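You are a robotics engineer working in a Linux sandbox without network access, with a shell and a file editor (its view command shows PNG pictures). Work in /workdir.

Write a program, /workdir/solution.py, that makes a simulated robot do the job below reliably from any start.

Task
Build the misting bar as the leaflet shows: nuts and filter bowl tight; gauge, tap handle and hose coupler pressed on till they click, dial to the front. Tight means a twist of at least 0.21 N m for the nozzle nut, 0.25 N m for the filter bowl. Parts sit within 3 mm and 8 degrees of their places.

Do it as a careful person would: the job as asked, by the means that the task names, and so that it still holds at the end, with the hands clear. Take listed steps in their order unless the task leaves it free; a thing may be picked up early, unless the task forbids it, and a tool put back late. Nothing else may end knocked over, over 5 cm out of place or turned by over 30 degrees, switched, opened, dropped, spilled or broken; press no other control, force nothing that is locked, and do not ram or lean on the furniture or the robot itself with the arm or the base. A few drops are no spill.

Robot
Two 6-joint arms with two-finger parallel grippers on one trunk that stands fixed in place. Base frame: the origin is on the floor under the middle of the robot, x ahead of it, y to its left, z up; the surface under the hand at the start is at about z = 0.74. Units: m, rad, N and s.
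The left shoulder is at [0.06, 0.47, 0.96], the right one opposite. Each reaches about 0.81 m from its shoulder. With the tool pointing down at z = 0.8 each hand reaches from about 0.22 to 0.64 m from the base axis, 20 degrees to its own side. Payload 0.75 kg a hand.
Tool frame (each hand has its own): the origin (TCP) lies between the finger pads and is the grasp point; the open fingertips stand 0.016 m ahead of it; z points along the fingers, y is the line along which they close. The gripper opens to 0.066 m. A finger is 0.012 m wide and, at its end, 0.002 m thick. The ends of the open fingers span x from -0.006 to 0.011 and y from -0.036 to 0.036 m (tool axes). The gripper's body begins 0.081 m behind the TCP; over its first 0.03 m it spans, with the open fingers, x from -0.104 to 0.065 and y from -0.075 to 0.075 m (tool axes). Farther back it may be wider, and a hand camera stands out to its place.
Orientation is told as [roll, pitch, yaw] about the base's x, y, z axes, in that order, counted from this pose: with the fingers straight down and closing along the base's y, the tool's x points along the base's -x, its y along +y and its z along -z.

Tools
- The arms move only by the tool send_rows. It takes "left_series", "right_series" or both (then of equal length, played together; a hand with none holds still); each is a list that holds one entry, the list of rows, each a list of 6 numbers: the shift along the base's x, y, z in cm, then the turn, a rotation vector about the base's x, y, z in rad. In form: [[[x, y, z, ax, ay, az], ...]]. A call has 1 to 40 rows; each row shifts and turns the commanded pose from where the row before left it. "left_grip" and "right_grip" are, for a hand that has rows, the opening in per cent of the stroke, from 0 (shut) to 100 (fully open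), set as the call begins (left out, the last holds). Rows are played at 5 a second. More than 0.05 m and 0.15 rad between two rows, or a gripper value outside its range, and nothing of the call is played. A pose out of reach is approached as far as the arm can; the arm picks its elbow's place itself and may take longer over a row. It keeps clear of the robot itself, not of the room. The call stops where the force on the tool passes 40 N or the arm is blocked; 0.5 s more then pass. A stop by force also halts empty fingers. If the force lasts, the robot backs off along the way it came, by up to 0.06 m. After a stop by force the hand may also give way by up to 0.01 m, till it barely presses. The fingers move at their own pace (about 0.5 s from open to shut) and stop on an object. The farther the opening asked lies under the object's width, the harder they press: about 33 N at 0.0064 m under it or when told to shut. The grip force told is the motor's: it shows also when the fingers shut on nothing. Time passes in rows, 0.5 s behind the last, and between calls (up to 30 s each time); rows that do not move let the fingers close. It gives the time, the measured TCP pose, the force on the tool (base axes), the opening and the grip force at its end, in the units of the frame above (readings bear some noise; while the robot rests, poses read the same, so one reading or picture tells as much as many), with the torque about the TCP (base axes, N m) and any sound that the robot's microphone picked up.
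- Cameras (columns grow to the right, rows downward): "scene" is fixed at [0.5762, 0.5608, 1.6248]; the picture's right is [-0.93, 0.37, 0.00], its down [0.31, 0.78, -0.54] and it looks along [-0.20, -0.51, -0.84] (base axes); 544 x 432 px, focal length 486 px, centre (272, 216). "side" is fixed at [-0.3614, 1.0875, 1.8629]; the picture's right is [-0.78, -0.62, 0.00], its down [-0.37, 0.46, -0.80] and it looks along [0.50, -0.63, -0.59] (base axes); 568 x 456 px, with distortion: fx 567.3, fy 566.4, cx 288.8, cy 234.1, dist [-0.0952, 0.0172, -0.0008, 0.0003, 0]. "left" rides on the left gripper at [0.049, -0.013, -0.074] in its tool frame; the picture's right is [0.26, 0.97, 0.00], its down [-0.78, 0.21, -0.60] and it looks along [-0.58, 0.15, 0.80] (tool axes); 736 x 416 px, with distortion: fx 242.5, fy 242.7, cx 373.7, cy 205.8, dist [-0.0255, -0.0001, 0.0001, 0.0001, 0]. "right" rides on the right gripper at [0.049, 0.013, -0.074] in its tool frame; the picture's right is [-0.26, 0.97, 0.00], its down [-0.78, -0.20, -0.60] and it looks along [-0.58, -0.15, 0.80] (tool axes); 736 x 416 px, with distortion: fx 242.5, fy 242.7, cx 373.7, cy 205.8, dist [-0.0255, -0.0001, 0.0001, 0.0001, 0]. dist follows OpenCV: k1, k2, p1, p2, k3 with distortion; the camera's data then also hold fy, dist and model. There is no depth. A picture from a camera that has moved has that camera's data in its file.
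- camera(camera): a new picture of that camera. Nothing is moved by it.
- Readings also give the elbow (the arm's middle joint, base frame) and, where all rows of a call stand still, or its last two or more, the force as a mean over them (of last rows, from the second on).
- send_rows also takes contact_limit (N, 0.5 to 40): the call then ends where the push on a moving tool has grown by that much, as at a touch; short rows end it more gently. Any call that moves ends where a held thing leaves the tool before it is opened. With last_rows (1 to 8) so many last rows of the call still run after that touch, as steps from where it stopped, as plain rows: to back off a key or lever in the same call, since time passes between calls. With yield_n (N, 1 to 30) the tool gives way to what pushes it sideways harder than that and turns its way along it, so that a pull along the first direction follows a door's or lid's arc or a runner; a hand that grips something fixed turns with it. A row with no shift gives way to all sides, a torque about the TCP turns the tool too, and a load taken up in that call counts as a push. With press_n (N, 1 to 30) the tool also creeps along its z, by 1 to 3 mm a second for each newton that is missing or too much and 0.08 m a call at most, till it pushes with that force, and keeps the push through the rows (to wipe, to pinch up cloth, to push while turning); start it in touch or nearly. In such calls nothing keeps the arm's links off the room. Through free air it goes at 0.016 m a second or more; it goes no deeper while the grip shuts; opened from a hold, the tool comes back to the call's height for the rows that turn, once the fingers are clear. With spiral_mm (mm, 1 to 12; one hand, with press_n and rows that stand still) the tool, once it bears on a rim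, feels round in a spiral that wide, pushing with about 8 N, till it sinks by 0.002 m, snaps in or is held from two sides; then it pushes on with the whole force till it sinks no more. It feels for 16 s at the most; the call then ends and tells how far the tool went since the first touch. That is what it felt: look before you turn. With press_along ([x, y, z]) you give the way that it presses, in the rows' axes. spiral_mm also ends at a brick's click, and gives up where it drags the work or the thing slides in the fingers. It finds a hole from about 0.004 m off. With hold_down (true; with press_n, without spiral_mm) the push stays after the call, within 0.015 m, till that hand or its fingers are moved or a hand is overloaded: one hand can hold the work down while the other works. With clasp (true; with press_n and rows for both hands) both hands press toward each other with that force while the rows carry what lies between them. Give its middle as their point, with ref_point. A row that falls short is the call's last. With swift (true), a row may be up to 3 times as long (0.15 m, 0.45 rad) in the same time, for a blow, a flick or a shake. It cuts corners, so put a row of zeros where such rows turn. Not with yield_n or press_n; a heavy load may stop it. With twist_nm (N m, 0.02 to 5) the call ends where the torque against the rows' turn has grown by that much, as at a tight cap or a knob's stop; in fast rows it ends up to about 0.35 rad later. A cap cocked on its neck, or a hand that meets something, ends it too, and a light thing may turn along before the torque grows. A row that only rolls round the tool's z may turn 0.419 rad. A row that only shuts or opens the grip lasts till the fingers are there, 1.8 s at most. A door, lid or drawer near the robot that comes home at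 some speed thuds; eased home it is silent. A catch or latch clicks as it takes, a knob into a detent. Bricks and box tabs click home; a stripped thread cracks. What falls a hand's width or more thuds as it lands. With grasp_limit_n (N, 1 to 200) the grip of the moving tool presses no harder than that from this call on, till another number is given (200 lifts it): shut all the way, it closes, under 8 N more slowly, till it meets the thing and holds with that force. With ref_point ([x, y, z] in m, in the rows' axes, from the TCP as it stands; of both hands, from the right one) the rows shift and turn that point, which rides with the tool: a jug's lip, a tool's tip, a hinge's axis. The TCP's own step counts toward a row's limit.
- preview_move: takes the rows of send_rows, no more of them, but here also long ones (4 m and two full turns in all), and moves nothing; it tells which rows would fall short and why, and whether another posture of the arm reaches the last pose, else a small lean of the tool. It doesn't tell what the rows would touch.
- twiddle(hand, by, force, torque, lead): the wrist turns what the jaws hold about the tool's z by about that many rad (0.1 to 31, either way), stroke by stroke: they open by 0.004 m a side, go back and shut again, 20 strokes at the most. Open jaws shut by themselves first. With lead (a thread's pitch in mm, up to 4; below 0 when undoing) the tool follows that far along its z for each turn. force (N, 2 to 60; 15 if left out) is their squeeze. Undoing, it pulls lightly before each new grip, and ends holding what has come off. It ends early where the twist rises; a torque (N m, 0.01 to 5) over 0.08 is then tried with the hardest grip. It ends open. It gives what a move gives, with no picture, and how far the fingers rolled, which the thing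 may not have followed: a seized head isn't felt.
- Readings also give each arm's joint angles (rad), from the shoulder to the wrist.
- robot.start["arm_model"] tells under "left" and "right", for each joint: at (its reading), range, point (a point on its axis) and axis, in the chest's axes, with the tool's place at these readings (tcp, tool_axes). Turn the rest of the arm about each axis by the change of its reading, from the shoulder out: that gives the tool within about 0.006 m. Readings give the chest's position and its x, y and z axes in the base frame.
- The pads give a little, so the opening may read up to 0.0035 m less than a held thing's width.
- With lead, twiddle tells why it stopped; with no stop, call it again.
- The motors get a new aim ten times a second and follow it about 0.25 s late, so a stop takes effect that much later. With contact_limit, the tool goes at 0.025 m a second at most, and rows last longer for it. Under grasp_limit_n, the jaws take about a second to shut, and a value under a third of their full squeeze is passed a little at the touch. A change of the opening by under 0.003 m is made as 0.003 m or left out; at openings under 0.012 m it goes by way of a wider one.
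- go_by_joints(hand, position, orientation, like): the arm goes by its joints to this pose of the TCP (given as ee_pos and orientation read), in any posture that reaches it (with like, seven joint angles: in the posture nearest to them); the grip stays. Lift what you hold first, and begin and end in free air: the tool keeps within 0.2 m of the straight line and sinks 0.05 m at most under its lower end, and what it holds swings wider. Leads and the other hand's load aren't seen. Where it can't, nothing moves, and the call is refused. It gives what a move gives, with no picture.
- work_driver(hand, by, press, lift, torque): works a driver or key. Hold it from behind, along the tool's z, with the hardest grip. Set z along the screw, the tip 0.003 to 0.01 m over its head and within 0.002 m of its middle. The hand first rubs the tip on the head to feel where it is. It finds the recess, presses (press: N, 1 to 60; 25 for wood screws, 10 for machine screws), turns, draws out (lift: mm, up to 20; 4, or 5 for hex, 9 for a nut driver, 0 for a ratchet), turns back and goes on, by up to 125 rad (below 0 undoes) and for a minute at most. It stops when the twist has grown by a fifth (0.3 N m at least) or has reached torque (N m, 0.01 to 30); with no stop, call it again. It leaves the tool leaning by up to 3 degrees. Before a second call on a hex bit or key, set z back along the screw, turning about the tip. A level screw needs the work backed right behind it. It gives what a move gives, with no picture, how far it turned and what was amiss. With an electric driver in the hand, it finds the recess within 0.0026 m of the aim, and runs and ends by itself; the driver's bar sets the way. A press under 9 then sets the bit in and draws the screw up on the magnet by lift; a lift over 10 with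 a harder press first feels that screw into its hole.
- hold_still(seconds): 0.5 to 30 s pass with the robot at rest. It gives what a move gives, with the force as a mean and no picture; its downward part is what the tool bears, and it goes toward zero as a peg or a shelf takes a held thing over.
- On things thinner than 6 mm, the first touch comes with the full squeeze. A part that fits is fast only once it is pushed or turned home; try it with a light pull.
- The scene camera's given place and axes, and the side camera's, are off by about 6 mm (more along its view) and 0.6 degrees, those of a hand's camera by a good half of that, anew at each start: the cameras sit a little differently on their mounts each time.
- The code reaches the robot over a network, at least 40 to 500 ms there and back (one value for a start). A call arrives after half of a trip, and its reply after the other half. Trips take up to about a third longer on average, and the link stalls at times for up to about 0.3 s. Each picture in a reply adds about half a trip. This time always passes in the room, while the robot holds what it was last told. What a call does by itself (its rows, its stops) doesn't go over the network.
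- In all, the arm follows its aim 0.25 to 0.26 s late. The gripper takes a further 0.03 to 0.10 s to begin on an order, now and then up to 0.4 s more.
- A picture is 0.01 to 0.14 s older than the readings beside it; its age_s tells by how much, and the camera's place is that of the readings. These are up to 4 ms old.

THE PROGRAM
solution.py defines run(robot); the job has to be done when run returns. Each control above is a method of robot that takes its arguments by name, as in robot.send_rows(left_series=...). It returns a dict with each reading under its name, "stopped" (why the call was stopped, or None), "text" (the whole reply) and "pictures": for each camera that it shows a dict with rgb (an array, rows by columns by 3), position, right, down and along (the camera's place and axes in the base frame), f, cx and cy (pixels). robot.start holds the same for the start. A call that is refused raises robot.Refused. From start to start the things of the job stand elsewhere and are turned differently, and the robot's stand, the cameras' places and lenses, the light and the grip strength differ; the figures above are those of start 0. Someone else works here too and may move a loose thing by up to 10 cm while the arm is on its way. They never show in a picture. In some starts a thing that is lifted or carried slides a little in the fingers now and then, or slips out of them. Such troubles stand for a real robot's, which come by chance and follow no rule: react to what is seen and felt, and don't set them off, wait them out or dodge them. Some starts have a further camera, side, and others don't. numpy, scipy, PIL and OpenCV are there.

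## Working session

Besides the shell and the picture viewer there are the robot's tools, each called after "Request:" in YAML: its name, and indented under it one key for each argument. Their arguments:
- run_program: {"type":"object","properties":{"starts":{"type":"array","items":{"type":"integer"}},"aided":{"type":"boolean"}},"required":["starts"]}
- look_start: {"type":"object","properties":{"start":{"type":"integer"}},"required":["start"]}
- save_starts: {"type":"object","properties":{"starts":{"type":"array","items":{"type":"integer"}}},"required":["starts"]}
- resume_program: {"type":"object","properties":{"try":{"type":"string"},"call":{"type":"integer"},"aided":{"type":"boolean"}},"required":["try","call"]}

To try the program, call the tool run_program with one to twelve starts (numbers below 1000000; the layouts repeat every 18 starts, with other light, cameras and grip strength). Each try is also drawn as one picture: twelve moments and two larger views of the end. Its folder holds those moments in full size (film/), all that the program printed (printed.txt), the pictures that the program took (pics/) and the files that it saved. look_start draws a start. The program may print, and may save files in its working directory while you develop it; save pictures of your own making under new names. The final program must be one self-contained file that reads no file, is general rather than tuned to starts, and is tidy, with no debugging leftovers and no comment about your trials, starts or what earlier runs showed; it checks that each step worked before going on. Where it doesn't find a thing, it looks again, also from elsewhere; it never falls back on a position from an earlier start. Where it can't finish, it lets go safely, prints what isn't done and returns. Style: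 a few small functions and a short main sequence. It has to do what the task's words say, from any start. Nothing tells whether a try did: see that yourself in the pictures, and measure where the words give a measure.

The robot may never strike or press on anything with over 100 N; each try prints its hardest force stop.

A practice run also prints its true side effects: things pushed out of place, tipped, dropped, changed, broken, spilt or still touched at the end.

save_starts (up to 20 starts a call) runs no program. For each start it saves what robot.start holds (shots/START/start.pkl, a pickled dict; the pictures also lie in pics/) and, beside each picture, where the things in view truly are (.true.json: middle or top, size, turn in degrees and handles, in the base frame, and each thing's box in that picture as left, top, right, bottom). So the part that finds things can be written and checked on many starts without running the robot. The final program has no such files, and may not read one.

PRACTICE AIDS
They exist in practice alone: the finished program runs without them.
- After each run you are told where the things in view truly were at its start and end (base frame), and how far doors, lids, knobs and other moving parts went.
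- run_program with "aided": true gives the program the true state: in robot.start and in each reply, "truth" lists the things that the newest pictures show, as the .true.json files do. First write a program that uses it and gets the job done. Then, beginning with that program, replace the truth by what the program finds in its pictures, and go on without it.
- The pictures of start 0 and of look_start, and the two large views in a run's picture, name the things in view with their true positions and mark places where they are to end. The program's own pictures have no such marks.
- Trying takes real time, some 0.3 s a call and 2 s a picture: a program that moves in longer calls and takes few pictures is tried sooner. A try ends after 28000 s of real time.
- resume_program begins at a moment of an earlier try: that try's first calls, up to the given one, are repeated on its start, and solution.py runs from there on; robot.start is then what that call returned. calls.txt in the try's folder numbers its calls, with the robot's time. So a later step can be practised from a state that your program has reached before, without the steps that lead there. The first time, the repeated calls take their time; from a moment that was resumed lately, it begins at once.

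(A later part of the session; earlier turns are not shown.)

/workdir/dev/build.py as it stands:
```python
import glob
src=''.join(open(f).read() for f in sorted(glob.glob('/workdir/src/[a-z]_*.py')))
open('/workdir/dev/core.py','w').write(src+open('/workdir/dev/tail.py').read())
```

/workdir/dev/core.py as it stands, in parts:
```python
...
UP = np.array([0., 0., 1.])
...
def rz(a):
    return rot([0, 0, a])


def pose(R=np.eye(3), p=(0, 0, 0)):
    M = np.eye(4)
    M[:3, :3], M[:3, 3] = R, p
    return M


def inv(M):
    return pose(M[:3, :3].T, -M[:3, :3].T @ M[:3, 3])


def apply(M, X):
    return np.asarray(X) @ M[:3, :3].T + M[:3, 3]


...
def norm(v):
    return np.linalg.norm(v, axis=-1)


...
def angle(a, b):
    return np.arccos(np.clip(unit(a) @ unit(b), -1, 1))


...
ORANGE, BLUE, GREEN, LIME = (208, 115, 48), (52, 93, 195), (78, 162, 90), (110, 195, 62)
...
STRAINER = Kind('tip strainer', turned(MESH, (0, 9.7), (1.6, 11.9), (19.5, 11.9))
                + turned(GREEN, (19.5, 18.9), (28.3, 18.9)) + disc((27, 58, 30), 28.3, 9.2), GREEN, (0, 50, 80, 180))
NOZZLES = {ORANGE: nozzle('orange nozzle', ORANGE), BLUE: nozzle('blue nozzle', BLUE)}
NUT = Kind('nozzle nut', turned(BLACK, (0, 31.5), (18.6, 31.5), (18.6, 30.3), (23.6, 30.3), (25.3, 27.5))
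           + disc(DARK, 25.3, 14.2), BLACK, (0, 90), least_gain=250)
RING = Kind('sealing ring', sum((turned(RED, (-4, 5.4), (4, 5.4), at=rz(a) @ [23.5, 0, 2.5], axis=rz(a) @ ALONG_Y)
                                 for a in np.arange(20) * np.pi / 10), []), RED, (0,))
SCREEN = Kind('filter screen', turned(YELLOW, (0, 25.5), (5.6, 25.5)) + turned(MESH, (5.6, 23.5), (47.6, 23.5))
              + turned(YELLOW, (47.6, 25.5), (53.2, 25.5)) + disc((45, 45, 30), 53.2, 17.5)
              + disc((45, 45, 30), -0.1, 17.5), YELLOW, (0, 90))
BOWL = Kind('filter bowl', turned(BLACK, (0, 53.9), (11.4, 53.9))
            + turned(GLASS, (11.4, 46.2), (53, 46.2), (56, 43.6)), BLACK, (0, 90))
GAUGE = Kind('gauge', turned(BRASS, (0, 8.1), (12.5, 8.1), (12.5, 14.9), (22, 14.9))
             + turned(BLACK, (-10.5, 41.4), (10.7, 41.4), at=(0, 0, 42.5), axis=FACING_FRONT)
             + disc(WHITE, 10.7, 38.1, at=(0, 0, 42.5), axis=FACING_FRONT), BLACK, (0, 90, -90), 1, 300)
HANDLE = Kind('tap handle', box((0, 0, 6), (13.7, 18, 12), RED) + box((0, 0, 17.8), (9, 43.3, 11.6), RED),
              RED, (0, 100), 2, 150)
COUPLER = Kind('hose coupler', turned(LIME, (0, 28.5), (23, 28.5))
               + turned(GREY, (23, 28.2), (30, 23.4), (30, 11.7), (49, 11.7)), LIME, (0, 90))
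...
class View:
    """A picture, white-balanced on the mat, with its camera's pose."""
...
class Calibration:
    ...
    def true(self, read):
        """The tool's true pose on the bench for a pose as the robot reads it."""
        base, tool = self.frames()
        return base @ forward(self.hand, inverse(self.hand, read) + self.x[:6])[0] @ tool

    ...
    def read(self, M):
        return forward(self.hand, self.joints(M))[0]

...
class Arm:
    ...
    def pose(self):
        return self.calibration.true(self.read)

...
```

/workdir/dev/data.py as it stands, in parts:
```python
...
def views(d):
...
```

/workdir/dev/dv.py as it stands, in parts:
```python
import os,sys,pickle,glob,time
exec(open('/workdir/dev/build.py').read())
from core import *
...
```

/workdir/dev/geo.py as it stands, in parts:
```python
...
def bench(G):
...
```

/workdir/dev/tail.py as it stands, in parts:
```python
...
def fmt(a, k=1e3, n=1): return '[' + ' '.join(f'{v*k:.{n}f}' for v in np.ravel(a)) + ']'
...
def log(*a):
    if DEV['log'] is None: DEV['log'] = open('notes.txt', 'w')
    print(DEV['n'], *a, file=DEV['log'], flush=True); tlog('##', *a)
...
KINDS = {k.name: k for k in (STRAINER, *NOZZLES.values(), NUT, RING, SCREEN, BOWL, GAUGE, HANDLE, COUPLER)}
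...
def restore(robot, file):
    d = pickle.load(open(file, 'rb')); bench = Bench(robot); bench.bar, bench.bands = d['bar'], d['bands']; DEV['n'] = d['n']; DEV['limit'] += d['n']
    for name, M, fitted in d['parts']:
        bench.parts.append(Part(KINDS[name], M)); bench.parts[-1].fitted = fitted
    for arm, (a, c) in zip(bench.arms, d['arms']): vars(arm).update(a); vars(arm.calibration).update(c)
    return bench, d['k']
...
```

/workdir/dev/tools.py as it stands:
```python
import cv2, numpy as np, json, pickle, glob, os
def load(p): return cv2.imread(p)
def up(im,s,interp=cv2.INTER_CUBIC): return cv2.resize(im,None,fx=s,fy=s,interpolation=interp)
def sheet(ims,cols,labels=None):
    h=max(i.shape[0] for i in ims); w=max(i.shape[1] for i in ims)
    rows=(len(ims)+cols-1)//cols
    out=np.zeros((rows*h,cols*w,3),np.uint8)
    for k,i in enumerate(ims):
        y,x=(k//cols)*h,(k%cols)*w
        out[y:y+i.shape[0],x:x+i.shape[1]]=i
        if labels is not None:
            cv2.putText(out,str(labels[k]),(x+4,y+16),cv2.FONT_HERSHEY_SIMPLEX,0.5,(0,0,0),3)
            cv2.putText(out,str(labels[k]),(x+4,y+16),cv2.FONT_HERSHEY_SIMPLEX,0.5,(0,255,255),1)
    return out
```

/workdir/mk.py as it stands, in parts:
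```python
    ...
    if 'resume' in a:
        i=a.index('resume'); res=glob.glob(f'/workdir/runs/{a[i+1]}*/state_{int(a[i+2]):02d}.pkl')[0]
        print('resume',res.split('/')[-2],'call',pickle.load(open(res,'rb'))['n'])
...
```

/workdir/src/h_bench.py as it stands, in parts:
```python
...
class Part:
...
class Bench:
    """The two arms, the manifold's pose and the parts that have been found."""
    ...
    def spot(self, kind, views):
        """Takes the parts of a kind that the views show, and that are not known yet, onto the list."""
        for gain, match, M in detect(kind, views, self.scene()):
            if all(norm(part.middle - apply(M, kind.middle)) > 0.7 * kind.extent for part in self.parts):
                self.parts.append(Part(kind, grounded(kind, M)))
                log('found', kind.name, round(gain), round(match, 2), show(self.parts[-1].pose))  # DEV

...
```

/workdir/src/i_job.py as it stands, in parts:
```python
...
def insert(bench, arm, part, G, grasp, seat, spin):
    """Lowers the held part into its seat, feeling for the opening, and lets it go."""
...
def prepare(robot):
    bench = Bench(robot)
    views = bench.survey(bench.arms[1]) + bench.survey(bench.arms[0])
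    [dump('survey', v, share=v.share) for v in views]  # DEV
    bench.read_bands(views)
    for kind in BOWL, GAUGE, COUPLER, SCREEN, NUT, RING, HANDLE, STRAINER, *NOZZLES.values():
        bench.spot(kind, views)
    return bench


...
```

```bash
cd /workdir; grep -H "real\|survey" runs/022_start*/notes.txt | sed 's/np.float64//g; s/runs.022_//; s/notes.txt//; s/ nozzle//g' | cut -c1-130
cat > dev/off.py <<'E'
import os,sys,pickle,glob,time,json
exec(open('/workdir/dev/build.py').read())
import core
from core import *
from tools import sheet,up
core.log=core.tlog=lambda *a:None
core.note_fit=lambda *a:None
def rundir(name): return glob.glob('/workdir/runs/'+name if '*' in name else '/workdir/runs/'+name.replace('_','_start'))[0]
def entries(name):
    d=rundir(name); out=[]; f=open(d+'/views.pkl','rb')
    while True:
        try: out.append(pickle.load(f))
        except Exception: break
    for e in out: e['dir']=d; e['n']=e['lens']['call']
    return out
def view_of(e):
    rgb=cv2.imread(e['dir']+'/p%04d.png'%e['n'])[...,::-1]; V=View(dict(e['lens'],rgb=rgb),e['C'])
    V.free=np.unpackbits(e['free']).reshape(V.free.shape); return V
def bench_of(e=None):
    b=Bench.__new__(Bench); b.bar=np.eye(4); b.bands=[ORANGE,BLUE,ORANGE,BLUE]; b.parts=[]
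    if e and 'parts' in e:
        b.bar=e['bar']
        for n,M,f in e['parts']: b.parts.append(Part(KINDS[n],M)); b.parts[-1].fitted=f; b.parts[-1].pose=M
    return b
def truth(start):
    f=sorted(glob.glob(f'/workdir/shots/{start%18}/**/*scene*.true.json',recursive=True))[0]; T=json.load(open(f))
    m=T[0]; B=pose(rz(np.radians(m['yaw']+90)),(m['centre'][0],m['centre'][1],0.748))
    return [(t['name'],apply(inv(B),t['centre']),t['tilt']) for t in T[1:]]
class Fake:
    def __init__(s): s.start=pickle.load(open('/workdir/shots/4/start.pkl','rb'))
def restored(name,k):
    return restore(Fake(),rundir(name)+'/state_%02d.pkl'%k)[0]
E
cat > tmp/d1.py <<'E'
import sys; sys.path.insert(0,'/workdir/dev')
from off import *
for name in sys.argv[1:]:
    t0=time.process_time(); views=[view_of(e) for e in entries(name) if e['what']=='survey']; b=bench_of(); rec=[]
    core.log=lambda *a:rec.append(a)
    core.find_all(b,views)
    T=truth(int(name.split('_')[1])); used=set(); out=[]
    for n,c,tilt in T:
        cand=[p for p in b.parts if p.kind.name.split()[-1]==n.split()[-1] and norm(p.middle-c)<0.012]
        if not cand: out.append(f'MISS {n} {fmt(c,n=0)} t{tilt}'); continue
        p=cand[0]; used.add(p); t=np.degrees(angle(p.pose[:3,2],UP))
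        if norm(p.middle-c)>0.003 or abs(t-tilt)>8: out.append(f'off {n} {fmt(p.middle-c)} t{t:.0f}/{tilt}')
    for p,r in zip(b.parts,rec):
        if p not in used: out.append(f'{p.kind.name.split()[-1]} {r[2]} {r[3]} {fmt(p.middle,n=0)} t{np.degrees(angle(p.pose[:3,2],UP)):.0f}')
    print(name,'%.0fs'%(time.process_time()-t0),'; '.join(out),flush=True)
E
python - <<'E'
p='/workdir/src/i_job.py'; s=open(p).read()
s=s.replace('''    for kind in BOWL, GAUGE, COUPLER, SCREEN, NUT, RING, HANDLE, STRAINER, *NOZZLES.values():
        bench.spot(kind, views)
    return bench
''','''    find_all(bench, views)
    return bench


def find_all(bench, views):
    for kind in BOWL, GAUGE, COUPLER, SCREEN, NUT, RING, HANDLE, STRAINER, *NOZZLES.values():
        bench.spot(kind, views)
''')
open(p,'w').write(s)
E
python -c "exec(open('/workdir/dev/build.py').read())"; export OMP_NUM_THREADS=1 OPENBLAS_NUM_THREADS=1; (python tmp/d1.py 022_0 022_1 022_2 022_3 > tmp/o1 & sleep 2; python tmp/d1.py 022_5 022_6 022_7 022_8 022_9 > tmp/o2; wait); cat tmp/o1 tmp/o2
```

```text
start0/:11 survey right [(0.76), (0.76), (0.62), (0.58), (0.73)] [ 0.1 -0.1 -0.1  2.3  0.2 -1. ]
start0/:22 survey left [(0.82), (0.77), (0.69), (0.68), (0.76)] [-0.   0.2 -0.1 -2.3 -2.6  4.7]
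start0/:22 real 37.487751960754395 started 9192.365004062653 ['orange', 'blue', 'orange', 'blue']
start1/:11 survey right [(0.76), (0.77), (0.61), (0.64), (0.77)] [-0.1 -0.2 -0.1  2.7  0.3  1.1]
start1/:22 survey left [(0.8), (0.77), (0.83), (0.74), (0.72)] [-0.   0.   0.1  0.2 -0.6 -1.2]
start1/:22 real 33.11302709579468 started 9207.689967632294 ['orange', 'blue', 'orange', 'blue']
start2/:11 survey right [(0.75), (0.76), (0.71), (0.66), (0.81)] [ 0.1 -0.1 -0.1  0.1 -1.2  2.2]
start2/:22 survey left [(0.81), (0.78), (0.78), (0.75), (0.79)] [ 0.1 -0.1  0.  -5.1 -0.5 -1. ]
start2/:22 real 37.74151873588562 started 9192.106024742126 ['orange', 'blue', 'orange', 'blue']
start3/:11 survey right [(0.79), (0.73), (0.61), (0.63), (0.72)] [ 0.1  0.2 -0.3 -0.  -0.3 -0. ]
start3/:22 survey left [(0.83), (0.79), (0.8), (0.74), (0.81)] [-0.1  0.1 -0.1 -1.8 -1.3 -0.7]
start3/:22 real 33.77711868286133 started 9207.831414937973 ['orange', 'blue', 'orange', 'blue']
start5/:11 survey right [(0.83), (0.73), (0.62), (0.59), (0.75)] [-0.1  0.1 -0.1 -0.3 -0.4  2.2]
start5/:22 survey left [(0.81), (0.76), (0.78), (0.72), (0.77)] [ 0.1  0.1  0.1 -1.4  0.2 -0.5]
start5/:22 real 36.47082829475403 started 9191.918354988098 ['orange', 'blue', 'orange', 'blue']
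start6/:11 survey right [(0.73), (0.78), (0.69), (0.67), (0.8)] [ 0.  -0.1  0.1 -2.3 -0.8  4.1]
start6/:22 survey left [(0.81), (0.76), (0.78), (0.76), (0.84)] [ 0.  -0.2  0.2 -1.4 -1.4  0.5]
start6/:22 real 33.0119993686676 started 9208.1365275383 ['orange', 'blue', 'orange', 'blue']
start7/:11 survey right [(0.76), (0.74), (0.71), (0.64), (0.86)] [ 0.  -0.2 -0.3 -3.6 -1.5  6. ]
start7/:22 survey left [(0.8), (0.71), (0.82), (0.69), (0.76)] [-0.  -0.1 -0.7 -0.3  3.8  3.1]
start7/:22 real 29.99570083618164 started 9221.727005958557 ['orange', 'blue', 'orange', 'blue']
start8/:11 survey right [(0.74), (0.73), (0.67), (0.65), (0.79)] [-0.1 -0.3  0.  -0.9 -1.3  4. ]
start8/:22 survey left [(0.78), (0.8), (0.78), (0.73), (0.77)] [-0.1 -0.2 -0.  -2.2 -0.   1.2]
start8/:22 real 38.35832333564758 started 9191.747269392014 ['orange', 'blue', 'orange', 'blue']
start9/:11 survey right [(0.8), (0.76), (0.71), (0.64), (0.78)] [ 0.  -0.4 -0.3 -1.9 -3.4 -1.1]
start9/:22 survey left [(0.81), (0.73), (0.79), (0.76), (0.79)] [-0.   0.3 -0.7 -0.1 -1.8 -2.8]
start9/:22 real 37.11259126663208 started 9208.041437864304 ['orange', 'blue', 'orange', 'blue']Traceback (most recent call last):
  File "/workdir/tmp/d1.py", line 7, in <module>
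    T=truth(int(name.split('_')[1])); used=set(); out=[]
  File "/workdir/dev/off.py", line 27, in truth
    m=T[0]; B=pose(rz(np.radians(m['yaw']+90)),(m['centre'][0],m['centre'][1],0.748))
      ~^^^
KeyError: 0
Traceback (most recent call last):
  File "/workdir/tmp/d1.py", line 7, in <module>
    T=truth(int(name.split('_')[1])); used=set(); out=[]
  File "/workdir/dev/off.py", line 27, in truth
    m=T[0]; B=pose(rz(np.radians(m['yaw']+90)),(m['centre'][0],m['centre'][1],0.748))
      ~^^^
KeyError: 0
```

```bash
cd /workdir; ls; wc -l src/*.py dev/*.py; cat mk.py; cat src/a_base.py src/b_model.py
```

```text
dev
mk.py
pics
runs
shots
solution.py
src
src_old
start0
tmp
   221 src/a_base.py
    83 src/b_model.py
    85 src/b_parts.py
   184 src/c_vision.py
    76 src/d_arm.py
   132 src/e_find.py
   193 src/f_move.py
    74 src/g_plan.py
   120 src/h_bench.py
   279 src/i_job.py
    24 dev/ba.py
     3 dev/build.py
    20 dev/cam.py
  1526 dev/core.py
    21 dev/data.py
    21 dev/dv.py
   109 dev/ex.py
    30 dev/geo.py
    41 dev/kin.py
    32 dev/off.py
    17 dev/pm.py
    43 dev/rig.py
     7 dev/show.py
    79 dev/tail.py
    14 dev/tools.py
   164 dev/vis.py
  3598 total
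"""mk.py final | mk.py dev [steps] [resume RUN K] [go]"""
import sys,glob,pickle,re
src=''.join(open(f).read() for f in sorted(glob.glob('/workdir/src/[a-z]_*.py')))
a=sys.argv[1:]
if a[0]=='final':
    out=''.join(l for l in src.splitlines(True) if not l.rstrip().endswith('# DEV'))
else:
    steps=eval(a[1]) if len(a)>1 and a[1][0] in '[(r' and a[1]!='resume' else range(18); res=None
    if 'resume' in a:
        i=a.index('resume'); res=glob.glob(f'/workdir/runs/{a[i+1]}*/state_{int(a[i+2]):02d}.pkl')[0]
        print('resume',res.split('/')[-2],'call',pickle.load(open(res,'rb'))['n'])
    out=src+open('/workdir/dev/tail.py').read()+f'\nSTEPS={list(steps)}\nRESUME={res!r}\nGO_ON={"go" in a}\nAGAIN={"again" in a}\nSETBACKS={([int(x[2:]) for x in a if x.startswith("s=")]+[3])[0]}\n'
open('/workdir/solution.py','w').write(out); compile(out,'solution.py','exec'); print(len(out.splitlines()),'lines')
"""Builds the misting bar: finds each part with the hand cameras, fits it and checks it.

All places are in the bench frame: origin under the manifold's middle on the mat, axes as the base's.
"""
import cv2
import numpy as np

MM = 1e-3
UP = np.array([0., 0., 1.])
SIDE = {'left': 1, 'right': -1}


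# ---------------------------------------------------------------- poses

def rot(w):
    return cv2.Rodrigues(np.asarray(w, float))[0]


def rotvec(R):
    w = np.array([R[2, 1] - R[1, 2], R[0, 2] - R[2, 0], R[1, 0] - R[0, 1]]) / 2
    s, c = np.linalg.norm(w), (np.trace(R) - 1) / 2
    if s < 1e-3 and c < 0:
        return cv2.Rodrigues(np.array(R))[0].ravel()
    return w * np.arctan2(s, c) / max(s, 1e-12)


def rx(a):
    return rot([a, 0, 0])


def ry(a):
    return rot([0, a, 0])


def rz(a):
    return rot([0, 0, a])


def pose(R=np.eye(3), p=(0, 0, 0)):
    M = np.eye(4)
    M[:3, :3], M[:3, 3] = R, p
    return M


def inv(M):
    return pose(M[:3, :3].T, -M[:3, :3].T @ M[:3, 3])


def apply(M, X):
    return np.asarray(X) @ M[:3, :3].T + M[:3, 3]


def shifted(M, d):
    return pose(M[:3, :3], M[:3, 3] + d)


def twist(x, centre):
    """The shift x[:3] with the turn x[3:] about a centre."""
    R = rot(x[3:])
    return pose(R, centre + x[:3] - R @ centre)


def offset(A, B):
    """The twist about B's origin that brings B to A."""
    return np.r_[A[:3, 3] - B[:3, 3], rotvec(A[:3, :3] @ B[:3, :3].T)]


def norm(v):
    return np.linalg.norm(v, axis=-1)


def unit(v):
    return v / np.maximum(norm(v), 1e-12)[..., None]


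def angle(a, b):
    return np.arccos(np.clip(unit(a) @ unit(b), -1, 1))


# ---------------------------------------------------------------- arm kinematics (base frame)

DOWN = np.diag([-1., 1., -1.])
UPPER_ARM, FOREARM, HAND = np.array([0.06, 0, 0.3]), 0.3, 0.2
JOINT_LOW = np.array([-3., -1.7, 0.38, -2.9, 0.12, -2.95])
JOINT_HIGH = np.array([3., 1.2, 2.75, 2.9, 2.1, 2.95])


def shoulder(hand):
    return np.array([0.06, 0.47 * SIDE[hand], 0.96])


def forward(hand, q):
    """Tool pose, and a point on and the direction of each joint's axis."""
    A = rz(q[0])
    B = A @ ry(q[1])
    C = B @ ry(q[2])
    D = C @ rz(q[3])
    F = D @ ry(q[4])
    start = shoulder(hand)
    elbow = start + B @ UPPER_ARM
    wrist = elbow + C[:, 2] * FOREARM
    return (pose(F @ rz(q[5]), wrist + F[:, 2] * HAND), np.array([start, start, elbow, wrist, wrist, wrist]),
            np.array([UP, A[:, 1], B[:, 1], C[:, 2], D[:, 1], F[:, 2]]))


def inverse(hand, M):
    """Joint angles for a tool pose; the arm is stretched toward a pose out of reach."""
    w = M[:3, 3] - M[:3, 2] * HAND - shoulder(hand)
    upper, crank = norm(UPPER_ARM), np.arctan2(UPPER_ARM[0], UPPER_ARM[2])
    bend = np.arccos(np.clip((w @ w - upper ** 2 - FOREARM ** 2) / (2 * upper * FOREARM), -1, 1))
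    waist = np.arctan2(w[1], w[0])
    lift = (np.arctan2(norm(w[:2]), w[2]) - crank
            - np.arctan2(FOREARM * np.sin(bend), upper + FOREARM * np.cos(bend)))
    R = (rz(waist) @ ry(lift + bend + crank)).T @ M[:3, :3]
    return np.array([waist, lift, bend + crank, np.arctan2(R[1, 2], R[0, 2]),
                     np.arccos(np.clip(R[2, 2], -1, 1)), np.arctan2(R[2, 1], -R[2, 0])])


# ---------------------------------------------------------------- shapes

class Shape:
    """Convex solids, each (round, pose, half sizes, colour); a round one is a cone's frustum along its z."""

    def __init__(self, solids):
        self.solids = solids
        self.round, self.pose, self.size, self.rgb = (np.array(column) for column in zip(*solids))
        self.radius = np.where(self.round, np.hypot(self.size[:, :2].max(1), self.size[:, 2]), norm(self.size))

    def at(self, M):
        return Shape([(rnd, M @ P, size, rgb) for rnd, P, size, rgb in self.solids])

    def __add__(self, other):
        return Shape(self.solids + other.solids) if other else self

    def points(self, j, U):
        """Points of the solids j, given in coordinates that run from -1 to 1 across each."""
        z = self.size[j]
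        r = (z[:, 0] + z[:, 1] + (z[:, 1] - z[:, 0]) * U[:, 2]) / 2
        P = U * np.where(self.round[j, None], np.c_[r, r, z[:, 2]], z)
        return np.einsum('kab,kb->ka', self.pose[j, :3, :3], P) + self.pose[j, :3, 3]

    def distance(self, X, within=0.03):
        """Least signed distance of the points X from the solids."""
        i, j = np.nonzero(norm(X[:, None] - self.pose[:, :3, 3]) < self.radius + within)
        p, z = np.einsum('kab,ka->kb', self.pose[j, :3, :3], X[i] - self.pose[j, :3, 3]), self.size[j]
        r = (z[:, 0] + z[:, 1] + (z[:, 1] - z[:, 0]) * np.clip(p[:, 2] / z[:, 2], -1, 1)) / 2
        d = np.abs(p) - z
        d[self.round[j], :2] = np.c_[norm(p[:, :2]) - r, 0 * r - 1][self.round[j]]
        return (norm(np.maximum(d, 0)) + np.minimum(d.max(1), 0)).min(initial=within)

    def cast(self, eye, D):
        """Nearest solid (or -1), its distance and its normal along the unit rays D."""
        v = self.pose[:, :3, 3] - eye
        gap = norm(v) ** 2 - self.radius ** 2
        i, j = np.nonzero(D @ v.T >= np.where(gap > 0, np.sqrt(np.abs(gap)), -np.inf))
        R, z, rnd, k = self.pose[:, :3, :3], self.size[j], self.round[j], np.arange(len(i))
        p, d = np.einsum('jab,ja->jb', R, -v)[j], np.einsum('kab,ka->kb', R[j], D[i])
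        d = np.where(np.abs(d) < 1e-9, 1e-9, d)
        enter, leave = (-np.sign(d) * z - p) / d, (np.sign(d) * z - p) / d
        face = np.where(rnd, 2, enter.argmax(1))
        t, n = enter[k, face], np.zeros_like(d)
        n[k, face] = -np.sign(d[k, face])
        taper = (z[:, 1] - z[:, 0]) / (2 * z[:, 2])
        r = (z[:, 0] + z[:, 1]) / 2 + taper * p[:, 2]
        a = d[:, 0] ** 2 + d[:, 1] ** 2 - (taper * d[:, 2]) ** 2
        b = p[:, 0] * d[:, 0] + p[:, 1] * d[:, 1] - taper * d[:, 2] * r
        c = p[:, 0] ** 2 + p[:, 1] ** 2 - r * r
        cap, root = (a * t + 2 * b) * t + c <= 0, (-b - np.sqrt(np.maximum(b * b - a * c, 0))) / a
        wall = rnd & ~cap & (b * b > a * c) & (root >= t) & (root <= leave[:, 2])
        hit = np.where(rnd, cap | wall, t < leave.min(1))
        t = np.where(wall, root, t)
        n[wall] = unit(np.c_[unit((p + t[:, None] * d)[wall, :2]), -taper[wall]])
        k = k[hit & (t > 0)]
        k = k[np.argsort(-t[k])]
        who, far, N = np.full(len(D), -1), np.full(len(D), 9.), np.zeros((len(D), 3))
        who[i[k]], far[i[k]], N[i[k]] = j[k], t[k], np.einsum('kab,kb->ka', R[j[k]], n[k])
        return who, far, N

    def outline(self, eye, gap):
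        """Points on the solids' edges and limbs as seen from eye: solid, coordinates, and those of a neighbour."""
        found = []
        for j, (rnd, M, z, _) in enumerate(self.solids):
            e = (eye - M[:3, 3]) @ M[:3, :3]
            step, flat = gap * max(norm(e) - self.radius[j] / 2, 0.1), z[2] < 0.2 * MM

            def ticks(half):
                n = max(1, int(2 * half / step))
                return ((np.arange(n) + .5) * 2 / n - 1)[:, None] + [0, 1e-3]

            if rnd:
                for side in (1,) if flat else (-1, 1):
                    a = ticks(max(np.pi * z[max(side, 0)], 4 * step)) * np.pi
                    found.append((j, np.dstack([np.cos(a), np.sin(a), 0 * a + side])))
                c = (z[0] + z[1] + (z[1] - z[0]) * e[2] / z[2]) / 2 / max(norm(e[:2]), 1e-9)
                if abs(c) < 1 and z[2] > step / 4:
                    t = ticks(z[2])
                    for a in np.arctan2(e[1], e[0]) + np.arccos(c) * np.array([-1, 1]):
                        found.append((j, np.dstack([0 * t + np.cos(a), 0 * t + np.sin(a), t])))
                continue
            for k in range(2 if flat else 3):
                t, m, n = ticks(z[k]), (k + 1) % 3, (k + 2) % 3
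                for a, b in (-1, -1), (-1, 1), (1, -1), (1, 1):
                    if (a * e[m] > z[m] or b * e[n] > z[n]) and not (flat and (b, a)[k] < 0):
                        found.append((j, np.roll(np.dstack([t, 0 * t + a, 0 * t + b]), k, 2)))
        U = np.concatenate([u for _, u in found])
        return np.concatenate([np.full(len(u), j) for j, u in found]), U[:, 0], U[:, 1]


def box(centre, size, rgb, yaw=0.):
    """A box, in millimetres."""
    return [(False, pose(rz(yaw), np.array(centre) * MM), np.array(size) * MM / 2, rgb)]


def turned(rgb, *profile, at=(0, 0, 0), axis=np.eye(3)):
    """A turned body from (height, diameter) pairs, in millimetres."""
    return [(True, pose(axis, (at + axis[:, 2] * (z0 + z1) / 2) * MM), np.array([d0, d1, z1 - z0]) * MM / 2, rgb)
            for (z0, d0), (z1, d1) in zip(profile, profile[1:]) if z1 > z0]


def disc(rgb, z, diameter, **place):
    return turned(rgb, (z, diameter), (z + 0.1, diameter), **place)


# ---------------------------------------------------------------- the bench and the hand (mm)

MAT, TABLE, STEEL, LABEL = (104, 135, 143), (125, 132, 134), (168, 171, 172), (80, 125, 75)
WHITE, GREY, MESH, HOLE = (203, 204, 204), (148, 156, 156), (105, 115, 118), (75, 78, 78)
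BLACK, DARK, BRASS, GLASS = (52, 57, 59), (11, 12, 12), (160, 132, 52), (100, 121, 137)
ORANGE, BLUE, GREEN, LIME = (208, 115, 48), (52, 93, 195), (78, 162, 90), (110, 195, 62)
RED, YELLOW = (185, 67, 60), (202, 185, 60)
ALONG_Y, FACING_FRONT = rx(-np.pi / 2), ry(-np.pi / 2)
OUTLET_Y = (211.8, 153.8, 95.8, 37.8)
FILTER_Y, GAUGE_Y, TAP_Y, SPIGOT_Y = -35., -104.9, -160.9, -214.8
TABLE_Z = -7.5


def manifold(bands):
    s = box((0, 0, 4), (79.1, 478.7, 8.1), (100, 130, 138)) + box((0, 0, 8.1), (79.1, 478.7, .1), STEEL)
    s += box((-28.6, 124.9, 8.2), (15.7, 149.6, .2), LABEL)
    s += turned(WHITE, (-215, 25), (228, 25), (228, 27.5), (236.5, 27.5), at=(0, 0, 25.8), axis=ALONG_Y)
    for y, band in zip(OUTLET_Y, bands):
        at = (0, y, 0)
        s += turned(WHITE, (26, 18), (39, 26.8), (46.3, 26.8), (46.3, 22.4), (59.4, 22.4), at=at)
        s += turned(band, (39.1, 27.4), (46.1, 27.4), at=at) + disc(HOLE, 59.4, 13.4, at=at)
    at = (0, FILTER_Y, 0)
    s += turned(BLACK, (12, 46.6), (40.8, 46.6), (40.8, 53.6), (46.6, 53.6), (46.6, 41.6), (59.2, 41.6), at=at)
    s += disc(DARK, 59.2, 26.6, at=at)
    at = (0, GAUGE_Y, 0)
    s += turned(WHITE, (25.8, 27.1), (39.8, 27.1), (39.8, 21), (54.6, 21), at=at) + disc(HOLE, 54.6, 9.8, at=at)
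    s += turned(BRASS, (12, 31.9), (40.4, 31.9), (48.7, 17.2), at=(0, TAP_Y, 0))
    s += box((0, TAP_Y, 52.9), (4.8, 8.9, 8.4), GREY)
    s += turned(WHITE, (14, 29.1), (44.8, 29.1), at=(0, SPIGOT_Y, 0))
    s += turned(BRASS, (44.8, 14.2), (62.4, 14.2), at=(0, SPIGOT_Y, 0))
    for y in 182.7, 66.7, -132.9:
        s += box((0, y, 23.1), (29.8, 8.6, 30.1), BLACK)
    return Shape(s)


def table():
    s = box((90, 0, TABLE_Z - 10), (700, 1300, 20), TABLE) + box((-49.8, 0, -3.8), (340, 879.8, 7.4), MAT)
    for y, width, top, hole in (285, 30.3, 22, 13), (342, 26.4, 10, 8.4):
        s += box((-35, y, top / 2), (220.7, width, top), WHITE)
        for x in -125, -65, -5, 55:
            s += disc(HOLE, top, hole, at=(x, y, 0))
    for x in -46, -14:
        s += box((x, -300, 4.7), (6, 64, 9.5), WHITE)
    s += box((-29.9, -385.2, 8.1), (30.1, 30.1, 16.2), WHITE) + disc(HOLE, 16.2, 9.5, at=(-29.9, -385.2, 0))
    return Shape(s)


FIXTURES = table()
MOUNT = {'left': pose(rot([-0.5445, -0.4191, 1.263]), [0.0487, -0.0127, -0.074]),
         'right': pose(rot([-0.4489, -0.5835, 1.7597]), [0.0485, 0.0133, -0.0748])}
STROKE = 0.066
PINCH = np.array([3.2, 0, 12]) * MM
FINGER_EDGES = np.array([[(-1.3, -0.1, 15.85), (-25.2, 6.6, -49.6)], [(-1.3, -0.1, 15.85), (7.3, 0, 16)],
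                         [(8.4, 2, 16), (19.6, 26.3, -39.6)]])
FINGER_WEDGE = np.array([(-1.3, 0, 16), (8.4, 0, 16), (8.4, 2, 16), (-1.3, 2, 16),
                         (-25.2, 6.6, -50), (19.6, 5.6, -39.6), (19.6, 26.3, -39.6), (-21.5, 26.3, -39.6)])
FINGER_BASE = np.array([(x, y, z) for y in (6.5, 26.5) for x, z in (
    (19, -38), (28, -45), (31, -53), (29, -62), (23, -68), (23, -85), (-28, -85), (-28, -56), (-25, -49))])


def both_fingers(points, opening):
    """Points of one finger (mm, y from its tip's face) for each of the two, in the tool frame."""
    return [(points * MM + [0, opening / 2, 0]) * [1, side, 1] for side in (-1, 1)]


def skin(corners, n):
    """Points on the edges and inside of a block given by two faces of four corners each."""
    a, b, c = (t[..., None] for t in np.meshgrid(*[np.linspace(0, 1, k) for k in n], indexing='ij'))
    low, high = ((1 - b) * ((1 - a) * f[0] + a * f[1]) + b * ((1 - a) * f[3] + a * f[2]) for f in (corners[:4], corners[4:]))
    return ((1 - c) * low + c * high).reshape(-1, 3)


def block(x0, x1, y0, y1, z0, z1, n):
    return skin(np.array([(x, y, z) for z in (z0, z1) for x, y in ((x0, y0), (x1, y0), (x1, y1), (x0, y1))]), n)


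FINGER_TIP = skin(FINGER_WEDGE, (4, 2, 15))
FINGER_ROOT = block(-28, 30, 6.5, 27, -48, -78, (4, 2, 3))
PALM = np.r_[block(-104, 65, -75, 75, -81, -140, (9, 8, 2)), block(35, 72, -38, 38, -62, -81, (3, 5, 1)),
             block(-45, 45, -45, 45, -185, -240, (2, 2, 2))] * MM
BEHIND = Shape(box((250, 190, 55), (190, 300, 125), GREY) + box((260, -180, 160), (200, 540, 335), GREY))
```

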